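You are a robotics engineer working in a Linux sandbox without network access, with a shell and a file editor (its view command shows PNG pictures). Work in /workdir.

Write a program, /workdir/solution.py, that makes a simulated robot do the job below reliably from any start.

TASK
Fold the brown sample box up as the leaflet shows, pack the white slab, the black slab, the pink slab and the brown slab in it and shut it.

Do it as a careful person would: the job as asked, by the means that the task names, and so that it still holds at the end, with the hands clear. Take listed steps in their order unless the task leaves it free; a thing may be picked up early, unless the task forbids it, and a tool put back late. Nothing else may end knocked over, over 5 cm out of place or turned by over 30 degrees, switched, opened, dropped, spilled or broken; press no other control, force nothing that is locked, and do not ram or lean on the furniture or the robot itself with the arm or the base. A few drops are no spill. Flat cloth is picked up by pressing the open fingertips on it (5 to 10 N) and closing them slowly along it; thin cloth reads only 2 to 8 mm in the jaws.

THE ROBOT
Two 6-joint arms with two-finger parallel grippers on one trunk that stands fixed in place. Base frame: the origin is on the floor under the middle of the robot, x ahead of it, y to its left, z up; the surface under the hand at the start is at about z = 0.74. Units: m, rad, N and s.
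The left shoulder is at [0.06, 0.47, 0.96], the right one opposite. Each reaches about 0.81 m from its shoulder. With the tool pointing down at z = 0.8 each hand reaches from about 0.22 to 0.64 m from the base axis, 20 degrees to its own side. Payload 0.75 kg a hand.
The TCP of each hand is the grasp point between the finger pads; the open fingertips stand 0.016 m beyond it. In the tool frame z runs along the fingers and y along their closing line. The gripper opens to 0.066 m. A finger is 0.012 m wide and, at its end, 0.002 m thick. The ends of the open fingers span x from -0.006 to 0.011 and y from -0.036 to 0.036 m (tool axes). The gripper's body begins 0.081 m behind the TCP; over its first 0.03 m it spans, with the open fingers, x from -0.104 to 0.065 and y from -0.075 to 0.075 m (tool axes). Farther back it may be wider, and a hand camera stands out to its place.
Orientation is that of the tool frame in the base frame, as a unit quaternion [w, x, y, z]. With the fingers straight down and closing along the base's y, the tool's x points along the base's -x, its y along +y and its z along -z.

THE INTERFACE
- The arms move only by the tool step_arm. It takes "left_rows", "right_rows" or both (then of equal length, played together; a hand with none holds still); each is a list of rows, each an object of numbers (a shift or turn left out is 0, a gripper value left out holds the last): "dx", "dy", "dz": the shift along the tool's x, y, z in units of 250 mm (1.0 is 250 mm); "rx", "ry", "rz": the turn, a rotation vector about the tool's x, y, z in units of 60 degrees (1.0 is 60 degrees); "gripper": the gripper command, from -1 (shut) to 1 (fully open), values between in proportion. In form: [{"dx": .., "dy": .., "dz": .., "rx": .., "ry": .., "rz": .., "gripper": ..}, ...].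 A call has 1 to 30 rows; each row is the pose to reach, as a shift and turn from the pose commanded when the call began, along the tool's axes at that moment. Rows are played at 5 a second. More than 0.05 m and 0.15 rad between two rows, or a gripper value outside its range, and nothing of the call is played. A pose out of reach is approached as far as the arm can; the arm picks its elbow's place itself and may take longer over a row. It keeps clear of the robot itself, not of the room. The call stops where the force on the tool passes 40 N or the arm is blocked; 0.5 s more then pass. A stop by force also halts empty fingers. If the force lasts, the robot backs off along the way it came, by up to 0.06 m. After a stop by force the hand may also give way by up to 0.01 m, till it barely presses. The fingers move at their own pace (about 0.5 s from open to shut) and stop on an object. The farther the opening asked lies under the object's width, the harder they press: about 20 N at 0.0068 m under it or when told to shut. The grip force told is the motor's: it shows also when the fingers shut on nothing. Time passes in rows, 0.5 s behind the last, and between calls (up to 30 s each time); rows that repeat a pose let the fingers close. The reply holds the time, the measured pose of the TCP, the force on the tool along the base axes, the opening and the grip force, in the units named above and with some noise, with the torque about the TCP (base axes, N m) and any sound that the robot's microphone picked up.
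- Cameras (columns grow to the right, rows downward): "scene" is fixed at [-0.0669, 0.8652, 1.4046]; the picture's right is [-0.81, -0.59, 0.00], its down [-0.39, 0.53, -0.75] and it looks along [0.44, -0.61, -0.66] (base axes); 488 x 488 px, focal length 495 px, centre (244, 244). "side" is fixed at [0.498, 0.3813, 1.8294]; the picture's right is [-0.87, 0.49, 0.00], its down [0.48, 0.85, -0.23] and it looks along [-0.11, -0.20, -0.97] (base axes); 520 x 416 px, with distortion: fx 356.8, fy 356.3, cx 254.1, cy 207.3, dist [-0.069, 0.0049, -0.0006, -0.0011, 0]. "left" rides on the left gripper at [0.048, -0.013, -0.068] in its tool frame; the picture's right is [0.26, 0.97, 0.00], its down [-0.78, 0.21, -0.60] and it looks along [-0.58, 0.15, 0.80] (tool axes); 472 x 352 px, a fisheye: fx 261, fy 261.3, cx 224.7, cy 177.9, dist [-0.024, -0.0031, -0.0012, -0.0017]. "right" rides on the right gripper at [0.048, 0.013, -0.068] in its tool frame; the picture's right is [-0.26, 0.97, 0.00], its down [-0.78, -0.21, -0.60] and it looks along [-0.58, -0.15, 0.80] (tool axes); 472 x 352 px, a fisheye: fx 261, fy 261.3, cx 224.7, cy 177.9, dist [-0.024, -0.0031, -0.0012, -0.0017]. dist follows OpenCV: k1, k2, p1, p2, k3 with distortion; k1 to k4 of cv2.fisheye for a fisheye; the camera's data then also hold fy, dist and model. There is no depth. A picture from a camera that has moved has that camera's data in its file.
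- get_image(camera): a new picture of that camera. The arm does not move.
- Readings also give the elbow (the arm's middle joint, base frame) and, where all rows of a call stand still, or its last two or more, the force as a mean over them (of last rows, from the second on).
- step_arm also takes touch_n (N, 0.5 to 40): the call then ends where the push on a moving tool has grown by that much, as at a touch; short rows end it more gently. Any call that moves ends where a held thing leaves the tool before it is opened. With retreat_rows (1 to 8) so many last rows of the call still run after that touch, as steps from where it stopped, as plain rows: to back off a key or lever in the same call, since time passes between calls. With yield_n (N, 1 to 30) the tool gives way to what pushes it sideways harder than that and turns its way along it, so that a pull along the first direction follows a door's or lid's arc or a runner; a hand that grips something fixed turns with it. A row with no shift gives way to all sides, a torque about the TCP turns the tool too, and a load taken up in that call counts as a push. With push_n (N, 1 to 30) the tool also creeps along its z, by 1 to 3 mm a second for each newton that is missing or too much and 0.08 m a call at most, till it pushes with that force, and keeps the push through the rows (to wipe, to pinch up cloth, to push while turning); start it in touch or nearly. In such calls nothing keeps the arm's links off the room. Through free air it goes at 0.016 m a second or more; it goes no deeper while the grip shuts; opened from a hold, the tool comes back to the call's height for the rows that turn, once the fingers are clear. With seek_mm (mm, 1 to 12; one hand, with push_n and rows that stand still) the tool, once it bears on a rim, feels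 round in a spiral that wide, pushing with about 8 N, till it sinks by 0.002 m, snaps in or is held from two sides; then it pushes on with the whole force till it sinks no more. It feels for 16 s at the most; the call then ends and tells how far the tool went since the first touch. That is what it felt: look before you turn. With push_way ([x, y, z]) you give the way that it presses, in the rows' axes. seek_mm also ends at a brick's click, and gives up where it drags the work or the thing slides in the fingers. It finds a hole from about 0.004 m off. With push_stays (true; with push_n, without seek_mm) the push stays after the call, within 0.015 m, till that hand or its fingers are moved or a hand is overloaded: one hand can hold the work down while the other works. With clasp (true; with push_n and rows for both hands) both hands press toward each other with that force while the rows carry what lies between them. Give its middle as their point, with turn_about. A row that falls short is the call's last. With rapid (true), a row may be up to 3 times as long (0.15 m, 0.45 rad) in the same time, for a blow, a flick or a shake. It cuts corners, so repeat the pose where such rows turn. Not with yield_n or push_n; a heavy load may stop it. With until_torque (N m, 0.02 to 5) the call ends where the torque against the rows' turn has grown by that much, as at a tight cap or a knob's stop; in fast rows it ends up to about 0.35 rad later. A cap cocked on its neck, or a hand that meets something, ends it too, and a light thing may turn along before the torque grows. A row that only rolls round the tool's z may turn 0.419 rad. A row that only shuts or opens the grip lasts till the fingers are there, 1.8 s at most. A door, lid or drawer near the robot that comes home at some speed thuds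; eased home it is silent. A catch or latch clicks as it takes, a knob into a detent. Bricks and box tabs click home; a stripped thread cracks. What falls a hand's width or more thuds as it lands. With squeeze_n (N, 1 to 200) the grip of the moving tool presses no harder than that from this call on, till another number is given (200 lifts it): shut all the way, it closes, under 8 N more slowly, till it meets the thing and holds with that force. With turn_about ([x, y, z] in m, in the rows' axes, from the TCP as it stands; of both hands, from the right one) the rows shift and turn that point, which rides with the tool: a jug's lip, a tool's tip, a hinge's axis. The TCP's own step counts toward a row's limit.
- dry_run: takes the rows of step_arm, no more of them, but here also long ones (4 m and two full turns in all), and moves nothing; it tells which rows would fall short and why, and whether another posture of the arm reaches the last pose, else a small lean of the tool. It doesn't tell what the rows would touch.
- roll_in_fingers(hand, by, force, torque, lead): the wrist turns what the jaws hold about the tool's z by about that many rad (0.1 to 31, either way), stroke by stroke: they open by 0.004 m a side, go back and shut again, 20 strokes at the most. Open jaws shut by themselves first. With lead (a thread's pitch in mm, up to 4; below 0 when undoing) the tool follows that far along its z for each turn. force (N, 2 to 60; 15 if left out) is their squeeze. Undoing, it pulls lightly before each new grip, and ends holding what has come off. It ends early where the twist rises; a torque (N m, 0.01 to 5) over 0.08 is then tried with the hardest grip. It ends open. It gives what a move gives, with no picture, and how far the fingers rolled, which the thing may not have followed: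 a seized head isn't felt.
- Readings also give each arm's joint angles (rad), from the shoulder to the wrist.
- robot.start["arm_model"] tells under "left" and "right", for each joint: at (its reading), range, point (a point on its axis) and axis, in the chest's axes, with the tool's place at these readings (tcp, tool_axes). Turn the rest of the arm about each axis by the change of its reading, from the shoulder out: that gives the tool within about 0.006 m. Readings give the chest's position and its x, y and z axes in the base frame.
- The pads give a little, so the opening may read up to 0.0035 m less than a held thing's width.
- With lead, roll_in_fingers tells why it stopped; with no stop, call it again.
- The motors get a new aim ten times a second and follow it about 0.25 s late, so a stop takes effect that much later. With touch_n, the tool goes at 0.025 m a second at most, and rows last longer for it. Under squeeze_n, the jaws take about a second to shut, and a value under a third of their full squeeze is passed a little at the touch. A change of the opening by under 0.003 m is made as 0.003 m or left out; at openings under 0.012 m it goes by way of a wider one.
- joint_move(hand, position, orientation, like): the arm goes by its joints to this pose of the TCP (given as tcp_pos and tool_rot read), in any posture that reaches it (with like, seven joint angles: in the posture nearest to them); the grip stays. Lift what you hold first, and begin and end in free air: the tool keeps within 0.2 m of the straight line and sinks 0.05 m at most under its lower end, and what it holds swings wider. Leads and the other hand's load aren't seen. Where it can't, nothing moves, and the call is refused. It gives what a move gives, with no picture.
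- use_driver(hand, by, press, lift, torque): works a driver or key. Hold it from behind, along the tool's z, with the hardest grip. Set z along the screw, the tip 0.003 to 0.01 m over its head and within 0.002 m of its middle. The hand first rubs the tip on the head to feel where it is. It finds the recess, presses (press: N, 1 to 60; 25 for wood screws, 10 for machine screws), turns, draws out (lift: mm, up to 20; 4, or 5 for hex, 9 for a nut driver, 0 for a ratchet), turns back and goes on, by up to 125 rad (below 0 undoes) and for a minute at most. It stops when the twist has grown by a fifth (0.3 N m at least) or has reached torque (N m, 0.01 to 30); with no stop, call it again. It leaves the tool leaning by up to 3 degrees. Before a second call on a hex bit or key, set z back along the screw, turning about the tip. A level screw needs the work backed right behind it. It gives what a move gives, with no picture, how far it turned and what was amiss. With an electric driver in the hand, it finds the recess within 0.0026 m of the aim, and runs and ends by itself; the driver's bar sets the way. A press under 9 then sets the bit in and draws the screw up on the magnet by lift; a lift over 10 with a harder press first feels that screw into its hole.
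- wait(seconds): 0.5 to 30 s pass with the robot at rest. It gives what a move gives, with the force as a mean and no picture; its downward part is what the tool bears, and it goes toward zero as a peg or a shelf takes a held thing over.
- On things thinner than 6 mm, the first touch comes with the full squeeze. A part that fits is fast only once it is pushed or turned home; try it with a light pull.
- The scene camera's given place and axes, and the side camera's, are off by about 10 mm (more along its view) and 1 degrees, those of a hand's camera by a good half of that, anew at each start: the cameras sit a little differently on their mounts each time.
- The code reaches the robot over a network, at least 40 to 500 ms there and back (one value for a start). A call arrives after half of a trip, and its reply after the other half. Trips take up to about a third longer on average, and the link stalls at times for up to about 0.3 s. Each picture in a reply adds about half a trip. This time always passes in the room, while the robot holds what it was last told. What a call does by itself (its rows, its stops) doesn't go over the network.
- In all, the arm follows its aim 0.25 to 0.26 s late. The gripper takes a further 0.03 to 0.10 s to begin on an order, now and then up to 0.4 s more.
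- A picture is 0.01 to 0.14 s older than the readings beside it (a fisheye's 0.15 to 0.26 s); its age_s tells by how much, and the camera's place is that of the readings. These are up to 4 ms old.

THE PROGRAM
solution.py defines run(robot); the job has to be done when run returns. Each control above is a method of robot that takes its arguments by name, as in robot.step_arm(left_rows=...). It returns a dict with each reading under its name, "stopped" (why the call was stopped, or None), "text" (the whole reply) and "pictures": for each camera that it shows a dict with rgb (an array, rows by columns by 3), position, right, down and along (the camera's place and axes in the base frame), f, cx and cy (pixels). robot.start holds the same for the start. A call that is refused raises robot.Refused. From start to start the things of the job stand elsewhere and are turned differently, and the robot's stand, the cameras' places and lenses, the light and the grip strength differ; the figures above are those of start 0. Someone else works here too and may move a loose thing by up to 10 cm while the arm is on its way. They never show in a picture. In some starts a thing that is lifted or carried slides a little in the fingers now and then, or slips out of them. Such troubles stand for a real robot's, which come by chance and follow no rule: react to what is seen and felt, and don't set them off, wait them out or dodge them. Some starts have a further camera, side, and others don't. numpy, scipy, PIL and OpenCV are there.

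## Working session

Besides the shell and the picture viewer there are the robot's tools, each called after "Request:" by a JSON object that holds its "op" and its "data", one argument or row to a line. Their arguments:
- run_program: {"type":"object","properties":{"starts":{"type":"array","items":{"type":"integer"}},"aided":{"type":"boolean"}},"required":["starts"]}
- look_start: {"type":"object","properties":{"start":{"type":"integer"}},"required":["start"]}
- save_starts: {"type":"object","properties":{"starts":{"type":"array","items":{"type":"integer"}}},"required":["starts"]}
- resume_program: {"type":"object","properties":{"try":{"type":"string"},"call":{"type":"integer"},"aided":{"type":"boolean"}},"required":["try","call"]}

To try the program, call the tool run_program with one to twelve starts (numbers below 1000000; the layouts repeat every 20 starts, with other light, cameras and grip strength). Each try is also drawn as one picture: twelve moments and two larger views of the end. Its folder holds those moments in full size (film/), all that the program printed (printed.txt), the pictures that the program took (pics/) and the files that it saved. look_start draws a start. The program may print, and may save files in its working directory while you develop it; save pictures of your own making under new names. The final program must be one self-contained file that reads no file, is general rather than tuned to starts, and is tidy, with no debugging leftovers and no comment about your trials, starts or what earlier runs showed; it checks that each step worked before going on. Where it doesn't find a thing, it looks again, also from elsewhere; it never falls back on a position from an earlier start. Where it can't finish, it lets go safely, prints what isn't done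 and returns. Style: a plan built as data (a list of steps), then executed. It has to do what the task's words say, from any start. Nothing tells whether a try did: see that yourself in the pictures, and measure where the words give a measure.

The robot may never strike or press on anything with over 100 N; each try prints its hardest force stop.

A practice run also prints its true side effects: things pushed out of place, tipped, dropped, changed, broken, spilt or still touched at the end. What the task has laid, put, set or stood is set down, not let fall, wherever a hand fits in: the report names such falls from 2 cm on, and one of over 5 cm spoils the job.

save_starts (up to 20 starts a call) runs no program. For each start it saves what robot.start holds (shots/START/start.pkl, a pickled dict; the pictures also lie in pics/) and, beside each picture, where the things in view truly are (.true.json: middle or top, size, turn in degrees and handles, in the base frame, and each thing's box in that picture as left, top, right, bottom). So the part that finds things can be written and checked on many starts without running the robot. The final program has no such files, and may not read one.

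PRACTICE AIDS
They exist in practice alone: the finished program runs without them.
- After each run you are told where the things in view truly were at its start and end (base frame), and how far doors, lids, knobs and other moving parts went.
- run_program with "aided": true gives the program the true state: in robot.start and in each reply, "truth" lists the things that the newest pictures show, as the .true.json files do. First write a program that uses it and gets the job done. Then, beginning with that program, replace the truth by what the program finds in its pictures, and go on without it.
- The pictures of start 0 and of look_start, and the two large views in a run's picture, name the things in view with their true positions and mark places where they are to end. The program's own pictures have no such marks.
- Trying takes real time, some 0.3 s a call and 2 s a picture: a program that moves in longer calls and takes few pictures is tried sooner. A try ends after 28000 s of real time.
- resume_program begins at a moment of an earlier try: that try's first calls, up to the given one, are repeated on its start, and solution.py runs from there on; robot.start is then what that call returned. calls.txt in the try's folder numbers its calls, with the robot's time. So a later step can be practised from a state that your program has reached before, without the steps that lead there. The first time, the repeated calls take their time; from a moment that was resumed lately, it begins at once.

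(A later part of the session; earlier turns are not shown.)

```bash
cd /workdir/src; cat c_box.py f_scripts.py
```

```text
# ---------------------------------------------------------------- the blank

CARD = 0.003


def both(half):
    return half + [(-x, y) for x, y in half[::-1]]


def build_panels():
    """name: (parent, a point of its crease, the way out from the crease, outline), all in the flat blank."""
    panels = {
        "base": (None, (0, 0), (0, 1), both([(.0915, -.0965), (.0915, .0965)])),
        "front": ("base", (0, -.0965), (0, -1), both([(.0915, -.1476), (.0915, -.0965)])),
        "rim": ("front", (0, -.1476), (0, -1), both([(.088, -.1544), (.088, -.1476)])),
        "inner": ("rim", (0, -.1544), (0, -1), both([(.085, -.2035), (.0865, -.1544)])),
        "back": ("base", (0, .0965), (0, 1), both([(.088, .0965), (.088, .147)])),
        "lid": ("back", (0, .147), (0, 1), both([(.0868, .147), (.0868, .3295)])),
        "flap": ("lid", (0, .3295), (0, 1), both([(.082, .3295), (.070, .373)])),
    }
    for mark, s in (("+", 1), ("-", -1)):
        def mine(outline, t=1):
            return [(s * x, t * y) for x, y in outline][::s * t]
        panels["side" + mark] = ("base", (s * .0915, 0), (s, 0),
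                                 mine([(.0915, -.0933), (.1418, -.0933), (.1418, .0933), (.0915, .0933)]))
        for name, t in (("front ear", -1), ("back ear", 1)):
            panels[name + mark] = ("side" + mark, (s * .117, t * .0933), (0, t),
                                   mine([(.095, .0933), (.140, .0933), (.140, .135), (.130, .152), (.095, .152)], t))
        panels["wing" + mark] = ("lid", (s * .0868, .24), (s, 0),
                                 mine([(.0868, .153), (.106, .162), (.120, .178), (.130, .200), (.130, .3075),
                                       (.0868, .3245)]))
    return panels


PANELS = build_panels()
NAMES = list(PANELS)
CREASES = NAMES[1:]
# The creases that the tabs of the inner wall lock.
LOCKED = {"front": 90, "rim": 76, "inner": 103, "side+": 89, "side-": 89, "front ear+": 90, "front ear-": 90}
SHUT = {"back": 87, "lid": 94, "flap": 86, "back ear+": 88, "back ear-": 88}


def fold(place, angles):
    """For each panel (R, t) that takes a point of the flat blank's middle plane to where it is now."""
    frames = {"base": (Rz(place[2]), np.array([place[0], place[1], TABLE + CARD / 2]))}
    for name in CREASES:
        parent, point, out, _ = PANELS[name]
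        turn = Rx(angles[name] * out[1]) if out[1] else Ry(-angles[name] * out[0])
        R, t = frames[parent]
        frames[name] = (R @ turn, t + R @ (flat(point) - turn @ flat(point)))
    return frames


class Shape:
    """The box at a place (x, y, turn) with its creases at given angles. Its own Y points to the lid."""

    def __init__(self, place, angles):
        self.place, self.angles = np.array(place, float), dict(angles)
        self.frames = fold(place, {name: math.radians(angle) for name, angle in angles.items()})

    def changed(self, angles=(), place=None):
        return Shape(self.place if place is None else place, {**self.angles, **dict(angles)})

    def may_give(self, name):
        """Whether a crease can shift by itself: it is not locked, and its panel does not lie flat on the table."""
        if name in LOCKED and self.angles["front"] > 80 or name == "base":
            return False
        return self.angles[name] > 5 or self.may_give(PANELS[name][0])

    def way(self, X, Y, Z=0.0):
        return Rz(self.place[2]) @ np.array([X, Y, Z], float)

    def point(self, X, Y, Z=0.0):
        return flat(self.place, TABLE) + self.way(X, Y, Z)

    def own(self, point):
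        """A point's X and Y."""
        return (flat(point) - flat(self.place)) @ Rz(self.place[2])[:, :2]

    def on(self, name, spot):
        R, t = self.frames[name]
        return R @ flat(spot) + t

    def crease(self, name):
        """A point of the crease, and the axis that folds it further."""
        parent, point, out, _ = PANELS[name]
        return self.on(parent, point), self.frames[parent][0] @ np.cross(flat(out), EZ)


def edge_marks(spacing=0.007):
    """Points along all cuts and creases: place, direction, panel, and whether it is on a crease."""
    def on_crease(name, a, b):
        _, point, out, _ = PANELS[name]
        return all(abs(np.dot(np.subtract(c, point), out)) < 1e-4 for c in (a, b))

    marks = []
    for index, (name, (parent, _, _, outline)) in enumerate(PANELS.items()):
        for a, b in zip(outline, outline[1:] + outline[:1]):
            if any(PANELS[child][0] == name and on_crease(child, a, b) for child in CREASES):
                continue
            count = int(math.dist(a, b) / spacing)
            for i in range(count):
                marks.append((flat(a) + (flat(b) - flat(a)) * (i + 0.5) / count, unit(flat(b) - flat(a)), index,
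                              parent is not None and on_crease(name, a, b)))
    return [np.array(column) for column in zip(*marks)]


MARK, MARK_ALONG, MARK_PANEL, MARK_CREASE = edge_marks()


def carry(frames, points, directions=False):
    R, t = (np.array(part)[MARK_PANEL] for part in zip(*(frames[name] for name in NAMES)))
    return np.einsum("nij,nj->ni", R, points) + (0 if directions else t)


def first_hit(frames, eye, points):
    """How far along the way from the eye to each point (1 at the point) a panel comes first."""
    nearest = np.full(len(points), np.inf)
    for name, (R, t) in frames.items():
        start, way = (eye - t) @ R, (points - eye) @ R
        share = -start[2] / np.where(np.abs(way[:, 2]) < 1e-9, 1e-9, way[:, 2])
        spot = start[:2] + way[:, :2] * share[:, None]
        corners = np.array(PANELS[name][3])
        side, off = np.roll(corners, -1, 0) - corners, spot[:, None] - corners
        inside = np.all(side[:, 0] * off[..., 1] - side[:, 1] * off[..., 0] >= 0, axis=1) & (share > 0)
        nearest = np.where(inside, np.minimum(nearest, share), nearest)
    return nearest


# ---------------------------------------------------------------- the slabs
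# A slab's place is its middle (x, y, z), the turn of its short side, and its tilts about its short and long sides.

SLAB_SIZE, BOARD = np.array([0.050, 0.070, 0.020]), 0.749
# A slab's tints against the table's; the weights of the first two that set it apart from what it lies on;
# and its bed in the box.
Slab = namedtuple("Slab", "look apart bed")
SLABS = {"white": Slab((-0.11, -0.22, 0.25, 0.03), (4.8, -7.2), (0.036, 0.043)),
         "black": Slab((-0.125, -0.26, -1.0, 0.012), (4.0, -6.0), (-0.036, 0.043)),
         "pink": Slab((0.07, -0.18, -0.04, 0.03), (3.2, -4.4), (0.036, -0.037)),
         "brown": Slab((0.21, 0.04, -0.52, 0.007), (5.0, -3.0), (-0.036, -0.037))}
LOOK_SPREAD = (0.07, 0.11, 0.35, 0.015)


def slab_marks():
    """Points along the twelve edges, and the normals of the two faces that meet at each."""
    marks = []
    for axis, s, t in product(range(3), (-1, 1), (-1, 1)):
        along, a, b = np.roll(np.eye(3), -axis, 0)
        count = round(SLAB_SIZE[axis] / 0.006)
        for share in (np.arange(count) + 1) / (count + 1) - 0.5:
            marks.append(((along * share + (s * a + t * b) / 2) * SLAB_SIZE, (s * a, t * b)))
    return [np.array(column) for column in zip(*marks)]


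SLAB_MARK, SLAB_FACES = slab_marks()


def lying(spot, foot, heading=0.0):
    return np.r_[spot[:2], foot + SLAB_SIZE[2] / 2, heading, 0, 0]


def slab_axes(place):
    return Rz(place[3]) @ Rx(place[4]) @ Ry(place[5])


def on_slab(place, points):
    return points @ slab_axes(place).T + place[:3]


def foot_of(place):
    return place[2] - np.abs(slab_axes(place)[2]) @ SLAB_SIZE / 2


def is_level(place):
    return abs(slab_axes(place)[2, 2]) > 0.98


# ---------------------------------------------------------------- scripts: the moves of each step
# A script takes the box as it stands, s (1 or -1: which way round the tool is), and the place to leave the box at.
# It returns its moves and the box as it should be afterwards.

CARD_HELD, EAR_HELD, WALL_HELD, SLAB_HELD = (0.0008, 0.006), (0.035, 0.05), (0.005, 0.016), (0.044, 0.054)
SIDE_PLACE = {-1: (0.422, 0.33, 0.0), 1: (0.37, 0.33, 0.0)}
EAR_PLACE = {-1: (0.43, 0.34, 0.0), 1: (0.37, 0.33, 0.0)}
FRONT_PLACE = (0.36, 0.35, -0.05)
LID_PLACE = {-1: (0.425, 0.23, -0.02), 1: (0.385, 0.23, 0.0)}
PACK_PLACE = (0.375, 0.25, 0.0)
RELAY = lying((0.312, 0.08), TABLE)


def named(panel, sx):
    return panel + ("+" if sx > 0 else "-")


def sprung(angle):
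    """What is left of a fold when the card has sprung back."""
    return 0.55 * (angle - 11)


def tool(z, y):
    return np.array([np.cross(y, z), y, z]).T


def at(tip, R, gap, finger=0, press=0.0):
    """The pose that puts the tip of a finger (1 or -1), or the middle between the tips (0), at a point."""
    return Pose(tip - R @ np.array([TIP_X, finger * gap / 2, TIP]), R, gap, press)


def before(pose, distance):
    return pose._replace(p=pose.p - pose.R[:, 2] * distance, press=0.0)


def raised(pose, height):
    return pose._replace(p=pose.p + EZ * height)


def arc(pose, crease, start, end, press=0.0):
    point, axis = crease
    turns = [turn(axis, a) for a in np.linspace(start, end, math.ceil(abs(end - start) / 5 + 1e-6) + 1)[1:]]
    return [Pose(point + M @ (pose.p - point), M @ pose.R, pose.gap, press) for M in turns]


def on_panel(box, s, name, spot, way):
    """The shut jaws on a panel's faces; the tips' spot and the fingers' way are given in the flat blank."""
    R = box.frames[name][0]
    return at(box.on(name, spot), tool(R @ unit(flat(way)), s * R[:, 2]), 0.0)


def pinch(pose, gap, distance, holds=CARD_HELD):
    opened = pose._replace(gap=gap)
    return [Move([before(opened, distance), opened], step=0.01, exact=True), Move([pose] * 3, holds=holds)]


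def held(path, holds=CARD_HELD):
    return Move(path, holds=holds)


def carried(pose, box, place):
    M = Rz(place[2] - box.place[2])
    return pose._replace(p=flat(place) + M @ (pose.p - flat(box.place)), R=M @ pose.R, press=0.0)


def release(pose, gap, distance):
    opened = pose._replace(gap=gap, press=0.0)
    return Move([opened, opened, before(opened, distance)])


def leave_at(place, box, moves, gap, distance=0.04):
    """The moves, then the box slid to its place and let go."""
    there = carried(moves[-1].path[-1], box, place)
    return moves + [Move([there], step=0.012, turn=0.05, holds=moves[-1].holds), release(there, gap, distance)]


def drag_blank(box, s, place):
    """Slides the box along under the open fingertips."""
    pose = at(box.point(0, 0.03, CARD), tool(-EZ, s * box.way(0, 1)), OPEN)
    there = carried(pose, box, place)
    return [Move([before(pose, 0.03), pose, pose._replace(press=5)], step=0.006),
            Move([there._replace(press=5)], step=0.012, turn=0.05),
            Move([there, before(there, 0.03)])], box.changed(place=place)


def drag_by_side(box, s, place, sx):
    grip = on_panel(box, s, named("side", sx), (sx * 0.122, 0), (-sx, 0))
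    return leave_at(place, box, pinch(grip, 0.025, 0.04), 0.02), box.changed(place=place)


def lift_side(box, s, place, sx):
    """The jaws come down astride a back ear, the outer fingertip a little lower. As they close, it meets the ear's
    edge, and the inner one slides into the slit beside the ear. They hold the ear by its edges and roll the side up.
    The card is only ever slid toward the robot: the other way the fingertips would dig in."""
    side, start, end = named("side", sx), 0.113, 0.113 if sx > 0 else 0.127
    slid = box.changed(place=[*box.point(sx * (end - 0.1175), 0)[:2], box.place[2]])

    def astride(X, gap, lean, height, press):
        R = turn(box.way(0, sx), lean) @ tool(-EZ, s * box.way(sx, 0))
        return at(box.point(sx * X, 0.122, height), R, gap, 0, press)

    above, seat = astride(start, OPEN, 1.6, 0.002, 0), astride(end, 0.046, 0.3, 0.0005, 5 + sx)
    closing = [astride(X, gap, 1.6, 0.002, 3 - sx / 2) for X, gap in np.linspace((start, OPEN), (end, seat.gap), 7)]
    roll = arc(seat._replace(gap=0.0), slid.crease(side), 0, 52)
    roll = [raised(pose, 0.006 * (i + 1) / len(roll)) for i, pose in enumerate(roll)]
    loose = roll[-1]._replace(p=roll[-1].p + roll[-1].R[:, 1] * s * 0.003)
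    return [Move([raised(above, 0.02), above, closing[0]], step=0.004), Move(closing[1:]), Move([seat], turn=0.012),
            Move([seat._replace(gap=0.0)] * 2, holds=EAR_HELD), Move(roll, holds=EAR_HELD),
            release(loose, 0.05, 0.04)], slid.changed({side: sprung(50)})


def scoop(box, s, name, width, slope, depth, lean=0, slack=0.006, holds=CARD_HELD):
    """The moves that close the jaws round a slanting panel's edge, so that it rises to the slope of the fingers."""
    hinge, axis = box.crease(name)
    out = box.frames[PANELS[name][0]][0] @ flat(PANELS[name][2])
    up = turn(axis, slope) @ out
    under = np.cross(up, axis)
    R, now = turn(under, lean) @ tool(-up, s * under), min(box.angles[name], slope)
    deep = min(depth, ((hinge + turn(axis, now) @ out * width)[2] - TABLE - 0.004) / up[2])

    def closing(angle, slack=0.0):
        edge, slant = hinge + turn(axis, angle) @ out * width, math.radians(slope - angle)
        gap = min(OPEN, deep * abs(math.tan(slant)) + CARD / math.cos(slant) + 2 * slack)
        return at(edge - up * deep + under * (slack + CARD / 2 * math.cos(slant)), R, gap, s)

    start, path = closing(now, slack), [closing(angle) for angle in np.linspace(now, slope, 7)]
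    return [Move([before(start, deep + 0.015), start], step=0.01, exact=True),
            Move(path + [path[-1]._replace(gap=0.0)] * 2, step=0.008, holds=holds)]


def raise_side(box, s, place, sx, lean):
    """Takes the lifted side by its very edge, and folds it so far that the jaws can get a deeper hold."""
    side, upright, edge_held = named("side", sx), 85, (CARD_HELD[0], 0.016)
    moves = scoop(box, s, side, 0.0503, upright, 0.016, lean, holds=edge_held)
    grip, crease = moves[-1].path[-1], box.crease(side)
    moves += [held(arc(grip, crease, 0, 115 - upright) + arc(grip, crease, 115 - upright, 68 - upright), edge_held)]
    return moves + [release(moves[-1].path[-1], 0.036, 0.03)], box.changed({side: 45})


def fold_side(box, s, place, sx, lean):
    """Brings the box to its place and overfolds the side; it springs back a little less each time."""
    side, upright, moved = named("side", sx), 85, box.changed(place=SIDE_PLACE[sx])
    moves = scoop(box, s, side, 0.0503, upright, 0.023, lean)
    grip, crease = carried(moves[-1].path[-1], box, moved.place), moved.crease(side)
    cycle = arc(grip, crease, 78 - upright, 143 - upright, 3) + arc(grip, crease, 143 - upright, 78 - upright)
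    moves += [Move([grip], step=0.012, turn=0.05, holds=CARD_HELD)] + [held(cycle)] * 4
    return leave_at(place, moved, moves, 0.03), box.changed({side: 78}, place)


def fold_ear(box, s, place, sx, sy):
    ear, most = named("back ear" if sy > 0 else "front ear", sx), 163
    grip, crease, now = on_panel(box, s, ear, (sx * 0.125, sy * 0.138), (-sx, 0)), box.crease(ear), box.angles[ear]
    moves = pinch(grip, 0.025, 0.03) + [held(arc(grip, crease, 0, most - now)),
                                        held(arc(grip, crease, most - now, sprung(most) + 6 - now))]
    return leave_at(place, box, moves, 0.02), box.changed({ear: sprung(most)}, place)


def lift_front(box, s, place, sx):
    """Tips the box forward over the front crease by a front ear, so that the table lifts the front wall. Once the
    wall's spring holds the box against turning, the side and the ear are squared to make room for the wall."""
    side, ear, crease = named("side", sx), named("front ear", sx), box.crease("front")
    way = box.frames[ear][0].T @ -EZ

    def tipped(angle, press):
        square = np.interp(angle, (0, 14, 28, 42), (0, 0.12, 0.65, 1))
        shape = box.changed({name: box.angles[name] + square * (most - box.angles[name])
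                             for name, most in ((side, 90), (ear, 92))})
        return arc(on_panel(shape, s, ear, (sx * 0.112, -0.116), way), crease, 0, -angle, press)[-1]

    moves = pinch(tipped(0, 0), 0.025, 0.04) + [held([tipped(angle, 5) for angle in range(0, 57, 4)]),
                                                held([tipped(angle, 4) for angle in range(52, -1, -4)])]
    return leave_at(place, box, moves, 0.02), box.changed({"front": sprung(53)}, place)


def raise_front(box, s, place):
    """Takes the lifted front wall from its free end and folds it up against the ears; not so far if the jaws cannot
    yet get well past the wall top's crease."""
    slope, crease, most = 42, box.crease("front"), 104 if box.angles["front"] > 27 else 90
    moves = scoop(box, s, "front", 0.107, slope, 0.074)
    grip = moves[-1].path[-1]
    moves += [held(arc(grip, crease, 0, most - slope, 2)), held(arc(grip, crease, most - slope, 50 - slope))]
    return leave_at(place, box, moves, 0.02, 0.08), box.changed({"front": sprung(most - 10)}, place)


def on_inner_wall(box, s, angles, along, lean, gap, finger=0, press=0.0):
    """The tips, or one tip, `along` the inner wall with front wall, wall top and inner wall at these angles."""
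    shape = box.changed(zip(("front", "rim", "inner"), angles))
    R = shape.frames["inner"][0]
    tip = shape.on("inner", (0, PANELS["inner"][1][1] - along)) - R[:, 2] * abs(finger) * CARD / 2
    return at(tip, turn(box.way(-1, 0), lean) @ tool(-EZ, s * box.way(0, -1)), gap, s * finger, press)


def curled(box, s, start, end, along):
    """The box all but hangs from the jaws: any weight on it would keep the front wall from rising."""
    return [raised(on_inner_wall(box, s, angles, along, sum(angles) - 90, 0.0), 0.003 * (angles[0] > 62))
            for angles in np.linspace(start, end, 9)[1:]]


def front_angles(box):
    return [box.angles[name] for name in ("front", "rim", "inner")]


def fold_rim(box, s, place):
    """Grips across the inner wall's crease, so that only the wall top's crease can bend, and curls it over."""
    along, now = -0.0045, front_angles(box)
    grip = on_inner_wall(box, s, now, along, sum(now) - 90, 0.0)
    keys = [now, (88, 12, 0), (90, 71, 0), (50, 33, 2)]
    moves = pinch(grip, 0.02, 0.065) + [held(curled(box, s, a, b, along)) for a, b in zip(keys, keys[1:])]
    return moves + [release(moves[-1].path[-1], 0.02, 0.065)], box.changed({"front": 46, "rim": 31, "inner": 0})


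def fold_inner_wall(box, s, place):
    """Curls the wall over the ears and changes from the outer finger to the inner one while holding it down. That
    one swings the inner wall down, and the jaws squeeze it against the front wall. Leaning one way lifts its tabs
    over the floor; leaning the other way pushes them into their slots."""
    now, near, far = front_angles(box), 0.025, 0.038
    on_wall = partial(on_inner_wall, box, s)

    def swung(angle, along, clear, press):
        gap = 0.0083 + along * math.cos(math.radians(angle)) + CARD / 2 * math.sin(math.radians(angle)) + clear
        return on_wall((90, 88, angle + 2), along, 0, gap, -1, press)

    def astride(height, lean, gap, press=0.0):
        R = turn(box.way(-1, 0), lean) @ tool(-EZ, s * box.way(0, -1))
        return at(box.point(0, -0.098, height), R, gap, s, press)

    def squeezing(*poses, unless=None):
        return Move([pose._replace(gap=0.0) for pose in poses], step=0.003, turn=0.04, unless=unless)

    def together(arm):
        return arm.gap < 0.0125

    return pinch(on_wall(now, near, sum(now) - 90, 0.0), 0.024, 0.045) + [
        held(curled(box, s, now, (87, 65, 11), near)),
        Move([on_wall((87, 70, 10), near, 70, 0.014, 1, 4)] * 2),
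        Move([on_wall((89, 79, 10), near, 35, 0.030, 1, 6), on_wall((90, 86, 11), near, -15, 0.036, 1, 8)],
             in_step=True),
        Move([on_wall((90, 86, 11), near, -15, 0.013, 1, 8)], step=0.0018, in_step=True),
        Move([on_wall((90, 86, 11), near, 7, 0.013, 1, 8), on_wall((90, 87, 13), far, 20, 0.013, -1, 7)]),
        Move([on_wall((90, 87, 13), far, 20, 0.060, -1, 7)], step=0.0018, in_step=True),
        *[Move([on_wall((90, rim, inner), far, 20, 0.060, -1, press)] * 2, step=0.002)
          for rim, inner, press in ((74, 9, 4), (87, 13, 6), (76, 9, 4))],
        Move([swung(26, far, 0.011, 6), swung(38, far, 0.006, 6), swung(50, 0.040, 0.003, 6),
              swung(60, 0.043, 0.002, 5)], step=0.003, in_step=True),
        squeezing(*[astride(0.015, 2, gap, 2) for gap in (0.028, 0.024, 0.022, 0.022)]),
        *[squeezing(astride(0.015, lean, 0.016, 2), unless=together) for lean in (-4, -9, 6, -9, 6, -9)],
        squeezing(astride(0.015, 0, 0.010, 5), astride(0.014, 10, 0.010, 10), astride(0.012, 18, 0.010, 12)),
        Move([astride(0.011, 15, 0.025, 6)] * 2, step=0.001),
        Move([astride(0.022, 9, 0.032)], step=0.004, in_step=True),
        release(astride(0.024, 9, 0.032), OPEN, 0.05),
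    ], box.changed(LOCKED)


def press_rim(box, s, place):
    """Presses the wall top with both fingertips till the tabs click into their slots."""
    pose = at(box.point(0, -0.0925, 0.055), tool(-EZ, s * box.way(1, 0)), OPEN)
    return [Move([before(pose, 0.02), pose], step=0.01),
            Move([pose._replace(press=10)] * 2), Move([pose._replace(press=21)] * 2),
            Move([pose, before(pose, 0.03)])], box.changed({"rim": 90, "inner": 90})


def raise_back(box, s, place):
    """Tips the box backward over the back crease by its front wall, with the crease just off the table."""
    grip, crease = at(box.point(0, -0.093, 0.018), tool(-EZ, s * box.way(0, -1)), 0.0), box.crease("back")
    tipping = [raised(pose, 0.004) for pose in arc(grip, crease, 0, -90)]
    stages = [tipping[:9], tipping[8:11], tipping[10:13], tipping[12:], tipping[::-1] + [grip]]
    moves = pinch(grip, 0.035, 0.05, WALL_HELD) + [held(stage + stage[-1:], WALL_HELD) for stage in stages]
    return leave_at(place, box, moves, 0.04, 0.05), box.changed({**LOCKED, "back": 23}, place)


def raise_wing(box, s, place, sx):
    wing = named("wing", sx)
    grip = on_panel(box, s, wing, (sx * 0.110, 0.290), (-sx * 0.05, -1))
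    crease, now = box.crease(wing), box.angles[wing]
    moves = pinch(grip, 0.035, 0.04) + [held(arc(grip, crease, 0, 95 - now)),
                                        held(arc(grip, crease, 95 - now, 46 - now))]
    return moves + [release(moves[-1].path[-1], 0.025, 0.04)], box.changed({wing: 44})


def overfold(box, s, place, sx):
    """Lays the lid on the table and folds a wing as far as the jaws can. Then the jaws open and the hand rises
    upright, while the outer fingertip presses the wing flat."""
    wing, depth = named("wing", sx), 0.014
    slope = max(78, box.angles[wing])

    def pose(lift, angle, hand, gap=0.0, press=0.0):
        shape = box.changed({"back": box.angles["back"] * lift, "lid": box.angles["lid"] * lift, wing: angle})
        R = shape.frames[wing][0]
        tip = shape.on(wing, (sx * (0.130 - depth), 0.24)) - R[:, 2] * bool(gap) * CARD / 2
        R = turn(shape.crease(wing)[1], hand - angle) @ tool(-sx * R[:, 0], -s * R[:, 2])
        return at(tip, R, gap, s * bool(gap), press)

    moves = scoop(box, s, wing, 0.0432, slope, depth, slack=0.011) + [
        held([pose(1 - k, angle, angle) for k, angle in np.linspace((0, slope), (1, 90), 7)[1:]]),
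        held([pose(0, angle, angle, 0.0, 3) for angle in np.linspace(90, 145, 12)[1:]]),
        Move([pose(0, 158, 141, 0.012, 9)], step=0.004, in_step=True),
        Move([pose(0, 163, 115, 0.018, 9)], step=0.004, in_step=True),
        Move([pose(0, 170, 92, 0.028, 9)], step=0.004, in_step=True),
        Move([pose(0, 180, 92, 0.028, 10)] * 2, step=0.004),
        Move([pose(0, angle, 92, 0.028, press) for angle, press in ((165, 6), (145, 4), (125, 2), (105, 1))], step=0.006),
        held([pose(0, 92, 92)] * 3),
        held([pose(k, 92, 92) for k in np.linspace(0, 1, 6)[1:]])]
    return leave_at(place, box, moves, 0.03), box.changed({wing: 91}, place)


def raise_flap(box, s, place):
    """Folds the flap only so far that it can be tucked in: its spring is what will keep the lid shut."""
    slope, most, crease = max(30, box.angles["flap"]), 120, box.crease("flap")
    moves = scoop(box, s, "flap", 0.0432, slope, 0.02, slack=0.012)
    grip = moves[-1].path[-1]
    moves += [held(arc(grip, crease, 0, most - slope)), held(arc(grip, crease, most - slope, sprung(most) + 6 - slope))]
    return leave_at(place, box, moves, 0.03), box.changed({"flap": sprung(most)}, place)


def lay_lid_back(box, s, place):
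    """Takes a lid that has sprung open by its flap and lays it back, which folds the flap anew."""
    names = ("back", "lid", "flap")
    now, rest = [box.angles[name] for name in names], (14, 20, sprung(120))

    def grips(start, end):
        return [on_panel(box.changed(zip(names, angles)), s, "flap", (0, 0.353), (0, -1))
                for angles in np.linspace(start, end, 9)]

    keys = [now, (3, now[1], 110 - now[1]), (0, 8, 120), np.add(rest, (0, 0, 6))]
    moves = pinch(grips(now, now)[0], 0.04, 0.04) + [held(grips(a, b)) for a, b in zip(keys, keys[1:])]
    return moves + [release(moves[-1].path[-1], 0.03, 0.04)], box.changed(zip(names, rest))


def press_lid(box, s, place):
    pose = at(box.point(0, -0.06, 0.056), tool(-EZ, s * box.way(1, 0)), OPEN)
    return [Move([before(pose, 0.06), pose], step=0.006), Move([pose._replace(press=10)] * 3),
            Move([pose, raised(pose, 0.02)], step=0.005), Move([raised(pose, 0.21)])], box.changed(SHUT)


def shut_lid(box, s, place):
    """The rear finger pushes the lid over. Then the fingertips pinch the flap's crease, so that the flap is tucked
    under without the box being shoved, and lead it in. The lid is pressed home."""
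    side, (back, lid, flap) = box.way(1, 0), (box.angles[name] for name in ("back", "lid", "flap"))

    def pushing(back, lid, lean=0, gap=OPEN, press=0.0, behind=0.0, up=0.020):
        corner = box.changed({"back": back, "lid": lid}).crease("flap")[0]
        slope = np.clip(90, back + lid, back + lid + flap)
        tip = corner + turn(side, slope) @ box.way(0, -up, -CARD / 2 - behind)
        return at(tip, turn(side, lean + min(0, slope - 90)) @ tool(-EZ, s * box.way(0, 1)), gap, s, press)

    def tucking(back, lid, flap, down, up=0.024):
        span = turn(side, back + lid) @ (box.way(0, up, CARD / 2) + turn(side, flap) @ box.way(0, down, -CARD / 2))
        lean = math.degrees(math.atan2(-span[2], span @ box.way(0, -1)))
        return pushing(back, lid, lean, np.linalg.norm(span), up=up)

    def gently(*poses):
        return Move(list(poses), step=0.003, turn=0.04, in_step=True)

    start, home = pushing(back, lid, behind=0.014), pushing(88, 92, 0, 0.05)
    return [Move([before(start, 0.07), start], step=0.015),
            Move([pushing(angle, lid) for angle in np.linspace(back, 88, 10)], step=0.015),
            Move([pushing(88, angle) for angle in np.linspace(lid, 72, 12)], step=0.015),
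            Move([tucking(88, 72, flap - 15, 0.034, 0.020), tucking(86, 74, flap - 10, 0.036)], step=0.005),
            gently(tucking(86, 74, flap, 0.036), tucking(84, 76, 82, 0.034)),
            gently(tucking(83, 78, 108, 0.029, 0.022)),
            gently(tucking(83, 83, 108, 0.029, 0.022)),
            gently(tucking(84, 86, 102, 0.022, 0.022)),
            Move([pushing(88, 84, 20, 0.042), pushing(88, 86, 0, 0.05)], step=0.004, in_step=True),
            Move([home._replace(press=6), home._replace(press=10), home._replace(press=10)], step=0.004),
            Move([home, raised(home, 0.02)], step=0.005),
            Move([raised(home, 0.21)._replace(gap=OPEN)])], box.changed(SHUT)


def across_slab(place, s, lean, roll):
    """The shut jaws across a slab's short side, leaning about its short and its long axis."""
    short, long, up = (slab_axes(place) * np.sign([1, *slab_axes(place)[2, [2, 2]]])).T
    R = turn(short, lean) @ turn(long, roll) @ tool(-up, s * short)
    return at(place[:3] + up * (0.001 + abs(roll) / 3000) + R[:, 2] * 0.005, R, 0.0)


def take_slab(place, clear, s, lean, roll):
    """Grips a slab and lifts its foot to the height `clear`."""
    grip = across_slab(place, s, lean, roll)
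    return pinch(grip, OPEN, 0.065, SLAB_HELD) + [Move([raised(grip, max(0.005, clear - foot_of(place)))], step=0.012, holds=SLAB_HELD)]


def set_slab(goal, clear, s, lean, roll):
    """Carries the slab over to the goal and lowers it bit by bit till it is borne."""
    def borne(arm):
        return arm.force[2] > 7

    down = across_slab(goal, s, lean, roll)
    return [Move([raised(down, clear - foot_of(goal))], step=0.02, holds=SLAB_HELD),
            Move([raised(down, 0.010)], step=0.008, holds=SLAB_HELD),
            *[Move([raised(down, height)], unless=borne) for height in (0.006, 0.003, 0.0, -0.003)],
            release(raised(down, 0.005), 0.06, 0.065)]
```

```bash
cd /workdir/src; cat b_motion.py g_work.py
```

```text
# ---------------------------------------------------------------- moving

TIP, TIP_X, OPEN = 0.016, 0.0027, 0.066
# How far each joint rests from its command (rad): at no load, and more for each m of the links' levers.
SAG = np.array([[0, -0.0017, -0.002, -0.0004, -0.0005, -0.001], [0, -0.0214, -0.0073, -0.08, -0.025, 0]])
FRICTION = np.array([[0.0025, 0.0085, 0.0059, 0.0015, 0.004, 0.0033], [0, 0.0112, 0.002, 0, 0, 0]])
LINK_WEIGHTS = np.array([[0, 1, 0, 0, 0, 0], [0, 1, 1, 0, 0, 0], [0, 1.3, 1.3, 1.3, 1.3, 0]])
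STIFFNESS = np.array([80.0, 180.0, 330.0, 20.0, 50.0, 20.0])
ROW_KEYS = ("dx", "dy", "dz", "rx", "ry", "rz")
FINGERS = np.array([(TIP_X, y, TIP) for y in (-0.003, 0.003)] + list(product((-0.02, 0.025), (-0.021, 0.021), [-0.04])))
GRIPPER = np.array([(0.06, 0, -0.06)] + list(product((-0.104, 0.065), (-0.075, 0.075), (-0.081, -0.111))))
NEAREST_X, PLATFORM_TOP, FARTHEST_X = 0.188, 0.868, 0.575

# A pose of the tool, with the jaws' gap and the force that the fingertips are to press down with.
Pose = namedtuple("Pose", "p R gap press", defaults=(0.0,))
# Poses to pass through: the longest step and turn per row, the squeeze, whether the jaws are to wait for the arm,
# the range that the gap has to lie in afterwards, whether the last pose is to be met exactly, and a test of the
# arm's readings that makes the move needless.
Move = namedtuple("Move", "path step turn squeeze in_step holds exact unless",
                  defaults=(0.025, 0.11, 200, False, None, False, None))
Row = namedtuple("Row", "q gap press side command")


def between(a, b, step, angle):
    """Poses from a to b, without a."""
    w = rotvec(b.R @ a.R.T)
    n = max(1, math.ceil(max(np.linalg.norm(b.p - a.p) / step, np.linalg.norm(w) / angle,
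                             abs(b.press - a.press) / 5) - 1e-6))
    return [Pose(a.p + (b.p - a.p) * s, rot(w * s) @ a.R, a.gap + (b.gap - a.gap) * s,
                 a.press + (b.press - a.press) * s) for s in np.arange(1, n + 1) / n]


def hull(pose):
    """Points round the gripper, the two fingertips first."""
    return np.vstack([FINGERS + np.sign(FINGERS) * EY * pose.gap / 2, GRIPPER]) @ pose.R.T + pose.p


def on_platform(pose):
    """How far the gripper would reach into the robot's own platform."""
    x, _, z = hull(pose).T
    return max(0, np.max(np.minimum(NEAREST_X - x, PLATFORM_TOP - z)))


def cramped(pose):
    """How far the gripper would reach into the table, or into where the leaflet may stand."""
    x, y, z = hull(pose).T
    return max(0, TABLE + 0.003 - z[2:].min(), np.max(np.minimum(x - FARTHEST_X - 0.35 * (z - TABLE), y + 0.03)))


def levers(hand, q):
    """The weighted levers of upper arm, forearm and hand about each joint."""
    p, _, points, axes = chain(hand, q)
    middles = (points[1:4] + np.vstack([points[2:4], p])) / 2
    return np.sum(np.cross(axes, points - middles[:, None])[..., 2] * LINK_WEIGHTS, 0)


class Arm:
    """One arm's aim, and the command that makes its soft joints come to rest on that aim."""

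    def __init__(self, hand, reply, world):
        self.hand, self.world = hand, world
        self.read(reply)
        self.bias, self.nudge = np.zeros((2, 6)), np.zeros(6)
        self.last = self.row(Row(self.q, self.gap, 0.0, np.zeros(6), None), self.q, self.gap, 0.0)

    def read(self, reply):
        self.q = joints_of(reply, self.hand)
        self.gap, self.force = reply[self.hand + "_finger_gap"], reply[self.hand + "_wrist_force"]

    def pose_at(self, q, gap, press=0.0):
        """Where the tool truly is when the joints read q."""
        error = self.world.x[self.hand]
        p, R = fk(self.hand, q + error[:6])
        return Pose(p + error[6:9], R, gap, press)

    @property
    def aim(self):
        return self.pose_at(*self.last[:3])

    def postures(self, pose):
        error = self.world.x[self.hand]
        return [q - error[:6] for q in ik(self.hand, pose.p - error[6:9], pose.R)]

    def solve(self, pose, near):
        q = min(self.postures(pose), key=lambda q: np.sum(wrapped(q - near) ** 2), default=None)
        if q is None:
            raise Failed("the %s hand cannot reach %s" % (self.hand, pose.p.round(3)))
        return near + wrapped(q - near)

    def bend(self, pose, q):
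        """The joints that come nearest to the pose with the forearm's roll as it is in q."""
        q, free, weight = q.copy(), [0, 1, 2, 4, 5], np.array([100.0] * 3 + [1.0] * 3)
        for _ in range(5):
            here = self.pose_at(q, pose.gap)
            miss = np.r_[pose.p - here.p, rotvec(pose.R @ here.R.T)] * weight
            q[free] += np.linalg.lstsq(jacobian(self.hand, q)[:, free] * weight[:, None], miss, rcond=None)[0]
        return q

    def follow(self, poses, start):
        """The joints along the poses; where the wrist comes straight, it passes through instead of whirling."""
        qs = [start]
        for pose in poses:
            qs.append(self.solve(pose, qs[-1]))
        bends = np.array(qs)[:, 4]
        if np.abs(bends).min() > 0.13 and bends[0] * bends[-1] > 0:
            return qs[1:]
        end = min(self.postures(poses[-1]), key=lambda q: abs(wrapped(q[3] - start[3])))
        roll = wrapped(end[3] - start[3]) * np.clip(abs(end[4]) / 0.1 - 1, 0, 1)
        share = np.cumsum([np.linalg.norm(a[:3] - b[:3]) + 1e-6 for a, b in zip(qs, qs[1:])])
        qs = [start]
        for pose, s in zip(poses, share / share[-1]):
            qs.append(self.bend(pose, np.r_[qs[-1][:3], start[3] + roll * s, qs[-1][4:]]))
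        return qs[1:]

    def track(self, move, pose, q):
        """The poses and joints of a move's rows, spaced more closely if a joint would have to hurry."""
        def spaced(factor):
            poses = [p for a, b in zip([pose] + move.path, move.path)
                     for p in between(a, b, move.step / factor, move.turn / factor)]
            return poses, self.follow(poses, q)

        poses, qs = spaced(1)
        hurry = np.abs(np.diff([q] + qs, axis=0)).max() / 0.25
        return (poses, qs) if hurry < 1 else spaced(min(4, 2 * hurry))

    def awkwardness(self, moves, start):
        """How badly the moves suit the arm when it begins them in this posture."""
        poses, qs = [moves[0].path[0]], [start]
        try:
            for move in moves:
                more_poses, more_qs = self.track(move, poses[-1], qs[-1])
                poses, qs = poses + more_poses, qs + more_qs
        except Failed:
            return math.inf
        qs = np.array(qs)
        if leeway(qs) < 0.03:
            return math.inf
        astray = max(np.linalg.norm(self.pose_at(q, 0).R - pose.R) for q, pose in zip(qs, poses))
        barred = max(on_platform(Pose(*fk(self.hand, q), pose.gap)) for q, pose in zip(qs, poses))
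        return (2000 * barred + 100 * max(map(cramped, poses)) + 10 * astray + 5 * max(0, 0.3 - leeway(qs))
                + 2 * max(0, 0.35 - np.abs(qs[:, 4]).min()) + 5 * max(0, 0.5 - qs[:, 2].min())
                + 0.2 * np.abs(qs[:, 3]).max() + 0.1 * np.abs(qs[:, 5]).max())

    def easiest(self, scripts, easy=0.0):
        """The awkwardness, index and first posture of the first easy list of moves, or else of the easiest."""
        best = (math.inf, None, None)
        for index, moves in enumerate(scripts):
            for q in self.postures(moves[0].path[0]):
                best = min(best, (self.awkwardness(moves, q), index, q), key=lambda option: option[0])
            if best[0] < easy:
                break
        return best

    def row(self, last, q, gap, press):
        side = np.clip(last.side + (q - last.q) / 0.002, -1, 1)
        load = jacobian(self.hand, q).T @ np.r_[-EZ, np.cross(fk(self.hand, q)[1][:, 2] * TIP, -EZ)] * press
        lever = levers(self.hand, q)
        sag, friction = self.bias + [SAG[0] + SAG[1] * lever, FRICTION[0] + FRICTION[1] * np.abs(lever)]
        return Row(q, gap, press, side, fk(self.hand, q + self.nudge + sag + friction * side + load / STIFFNESS))

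    def rows(self, move):
        rows = [self.last]
        for pose, q in zip(*self.track(move, self.aim, self.last.q)):
            old = rows[-1]
            for count in range(max(1, math.ceil(np.abs(q - old.q).max() / 0.25)), 100):
                new = [old]
                for s in np.arange(1, count + 1) / count:
                    new.append(self.row(new[-1], *(a + (b - a) * s for a, b in zip(old, (q, pose.gap, pose.press)))))
                if all(np.linalg.norm(a.command[0] - b.command[0]) < 0.04
                       and np.linalg.norm(rotvec(a.command[1] @ b.command[1].T)) < 0.14 for a, b in zip(new, new[1:])):
                    break
            rows += new[1:]
        if move.in_step:
            return [row._replace(gap=before.gap) for before, row in zip(rows, rows[1:] + rows[-1:])]
        return rows[1:]

    def trim(self, gain=0.25):
        """In free air: learns what is left between aim and reading, for the way that each joint has just gone."""
        left = np.clip(self.last.q - self.q, -0.02, 0.02) * (np.abs(self.last.side) > 0.9)
        self.bias = self.bias + gain / 2 * np.array([left, left * self.last.side])


class Body:
    """Moves the arms."""

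    def __init__(self, robot, world):
        self.robot, self.reply, self.clicks = robot, robot.start, 0
        self.arms = {hand: Arm(hand, robot.start, world) for hand in HANDS}

    def call(self, control, **arguments):
        try:
            self.reply = getattr(self.robot, control)(**arguments)
        except self.robot.Refused as refusal:
            raise Failed(str(refusal))
        for arm in self.arms.values():
            arm.read(self.reply)
        self.clicks += " ".join(re.findall(r"heard:.*", self.reply["text"])).count("click")
        return self.reply

    def play(self, hand, move):
        """Makes the move; it has failed if the arm is stopped or the jaws do not hold what they should."""
        arm = self.arms[hand]
        if move.unless and move.unless(arm):
            return
        rows, restarts = arm.rows(move), 0
        while rows:
            p0, R0 = arm.last.command
            part = [dict(zip(ROW_KEYS, np.r_[R0.T @ (p - p0) / 0.25, rotvec(R0.T @ R) / math.radians(60)].tolist()),
                         gripper=float(np.clip(2 * gap / OPEN - 1, -1, 1))) for _, gap, _, _, (p, R) in rows[:30]]
            reply = self.call("step_arm", squeeze_n=move.squeeze, **{hand + "_rows": part})
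            short = re.search(r"out of reach.*", reply["text"])
            trouble = reply["stopped"] or (short and short.group(0))
            found = re.search(r"row (\d+)", reply["stopped"] or "")
            done = min(int(found.group(1)), len(part)) if found else len(part)
            arm.last, rows = rows[done - 1], rows[done - bool(trouble):]
            if trouble:
                restarts += 1
                if ("left the tool" not in trouble or restarts > 4 or move.holds and arm.gap < move.holds[0]
                        or self.set_out(hand, arm.last)["stopped"]):
                    arm.last = arm.last._replace(q=arm.q, press=0.0, command=pose_of(self.reply, hand))
                    raise Failed(trouble)
        if move.holds and not move.holds[0] < arm.gap < move.holds[1]:
            raise Failed("the %s hand's jaws stand at %.1f mm" % (hand, arm.gap * 1000))
        if move.exact:
            self.home_in(hand)

    def home_in(self, hand):
        """In free air: corrects the command till the readings show the fingertips at their aim."""
        arm = self.arms[hand]
        aim = arm.aim
        for _ in range(3):
            if np.linalg.norm(hull(arm.pose_at(arm.q, aim.gap))[:2] - hull(aim)[:2], axis=1).max() < 0.0012:
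                break
            left = arm.last.q - arm.q
            arm.nudge = np.clip(arm.nudge + left * (left * arm.last.side > 0), -0.012, 0.012)
            arm.last = arm.last._replace(q=arm.q)
            self.play(hand, Move([aim]))

    def set_out(self, hand, row):
        """Commands a row by the joints, whatever was commanded before."""
        position, axes = row.command
        return self.call("joint_move", hand=hand, position=position.tolist(),
                         orientation=np.roll(Rotation.from_matrix(axes).as_quat(), 1).tolist(),
                         like=np.insert(row.q * SIGNS[hand], 2, 0).tolist())

    def travel(self, hand, q):
        """Goes through free air to a posture, straight in the joints."""
        arm = self.arms[hand]
        arm.nudge = np.zeros(6)
        row = arm.row(arm.last, q, arm.last.gap, 0.0)
        reply = self.set_out(hand, row)
        arm.last = row
        if reply["stopped"] or np.abs(wrapped(arm.q - q)).max() > 0.3:
            arm.last = row._replace(q=arm.q, command=pose_of(reply, hand) if reply["stopped"] else row.command)
            raise Failed(reply["stopped"] or "the %s arm took another posture" % hand)


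# ---------------------------------------------------------------- carrying scripts out

DOWN = np.diag([-1.0, 1.0, -1.0])
LOW_THINGS = 0.775
HIGH = {"left": Pose(np.array([0.33, 0.28, 1.06]), Ry(0.25) @ DOWN, OPEN),
        "right": Pose(np.array([0.33, -0.30, 1.0]), DOWN, OPEN)}


class Worker:
    """Takes the hands to where scripts begin, and plays the scripts."""

    def __init__(self, robot):
        self.world = World()
        self.body = Body(robot, self.world)
        self.arms = self.body.arms
        self.doubts = []

    def picture(self, camera):
        picture = self.body.robot.get_image(camera=camera)["pictures"][camera]
        return View(camera, picture, *((self.arms[camera].q, self.arms[camera].gap) if camera in HANDS else ()))

    def box_points(self):
        """Points of the box, and of the other shapes that it may have till it has been seen again."""
        return np.vstack([carry(shape.frames, MARK)[::3] for shape in [self.world.box] + self.doubts])

    def clearance(self, pose, box_points):
        """How far the gripper is above everything that stands on the table."""
        points = hull(pose)
        near = np.linalg.norm(points[:, None, :2] - box_points[:, :2], axis=2) < 0.07
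        return min(np.min(points[:, 2] - np.where(near, box_points[:, 2], LOW_THINGS).max(1).clip(LOW_THINGS)),
                   0.1 - 50 * max(cramped(pose), on_platform(pose)))

    def route(self, hand, q):
        """The lowest poses over the hand and over the posture q that a straight way in the joints joins freely."""
        arm, box_points = self.arms[hand], self.box_points()
        ends = []
        for start in (arm.last.q, q):
            poses, qs = [arm.pose_at(start, arm.last.gap)], [start]
            for _ in range(14):
                pose = raised(poses[-1], 0.02)
                while not arm.postures(pose):
                    pose = pose._replace(p=pose.p + 0.005 * unit(SHOULDER[hand] - pose.p + HAND * pose.R[:, 2]))
                poses.append(pose)
            lowest = next((i for i, pose in enumerate(poses) if self.clearance(pose, box_points) > 0.02), 14)
            ends.append([(pose, arm.follow(poses[:i + 1], start)[-1]) for i, pose in enumerate(poses) if i >= lowest])
        ways = []
        for (i, (up, qa)), (j, (over, qb)) in product(*(list(enumerate(end))[::2] for end in ends)):
            if leeway(np.array([qa, qb])) > 0.02:
                free = min(self.clearance(arm.pose_at(between_q, OPEN), box_points)
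                           for between_q in np.linspace(qa, qb, 13))
                ways.append((max(0, 0.02 - free) * 1000 + i + j, up, qb))
                if ways[-1][0] == 0:
                    break
        if not ways:
            raise Failed("the %s hand has no way there" % hand)
        return min(ways, key=lambda way: way[0])[1:]

    def reach(self, hand, pose, q):
        """Up, across and down to the pose, in the posture q."""
        arm = self.arms[hand]
        up, across = self.route(hand, q)
        if np.linalg.norm(up.p - arm.aim.p) > 0.005:
            self.body.play(hand, Move([up]))
        self.body.travel(hand, across)
        self.body.play(hand, Move([arm.aim._replace(gap=pose.gap), pose, pose]))
        arm.trim()

    def choose(self, hand, scripts, easy=0.0):
        """Of several ways to do a thing (each a list of moves), the one that suits the arm, and its first posture."""
        cost, index, q = self.arms[hand].easiest(scripts, easy)
        if cost > 8:
            raise NoRoom("the %s hand has no room to work there" % hand)
        return index, q

    def go(self, hand, poses):
        """Goes to the first of the poses that suits the arm."""
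        for pose in poses:
            cost, _, q = self.arms[hand].easiest([[Move([pose])]])
            if cost < 2:
                return self.reach(hand, pose, q)
        raise Failed("the %s hand has no room to look from there" % hand)

    def let_go(self, hand):
        """Stops pressing, opens the jaws and draws them back; where they are caught, opens them wider and rises."""
        arm = self.arms[hand]
        try:
            self.body.play(hand, Move([raised(arm.pose_at(arm.q, arm.last.gap), 0.003)]))
            self.body.play(hand, release(arm.aim, min(OPEN, max(arm.gap + 0.01, 0.02)), 0.04))
        except Failed:
            pose = arm.aim._replace(gap=min(OPEN, arm.gap + 0.015))
            self.body.play(hand, Move([pose, pose, raised(pose, 0.05)], step=0.01))

    def play(self, hand, moves):
        try:
            for move in moves:
                self.body.play(hand, move)
        except Failed:
            self.let_go(hand)
            raise

    def view_of(self, hand, target, heading, height=0.15):
        """A picture of a point, with the fingers straight down and the camera looking along the heading."""
        box_points = self.box_points()

        def pose_for(heading):
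            for rise in np.arange(0, 0.2, 0.02):
                p = target + Rz(heading) @ np.array([-0.68, 0, 1]) * (height + rise)
                pose = Pose(np.r_[np.clip(p[0], 0.27, 0.52), p[1:]], Rz(heading) @ DOWN, OPEN)
                if self.clearance(pose, box_points) > 0.025:
                    break
            return pose

        poses = [pose_for(heading + change) for change in (0, 0.3, -0.3, 0.6, -0.6)]
        self.go(hand, [pose._replace(p=pose.p + k * (HIGH[hand].p - pose.p)) for k in (0, 0.3, 0.6) for pose in poses])
        return self.picture(hand)
```

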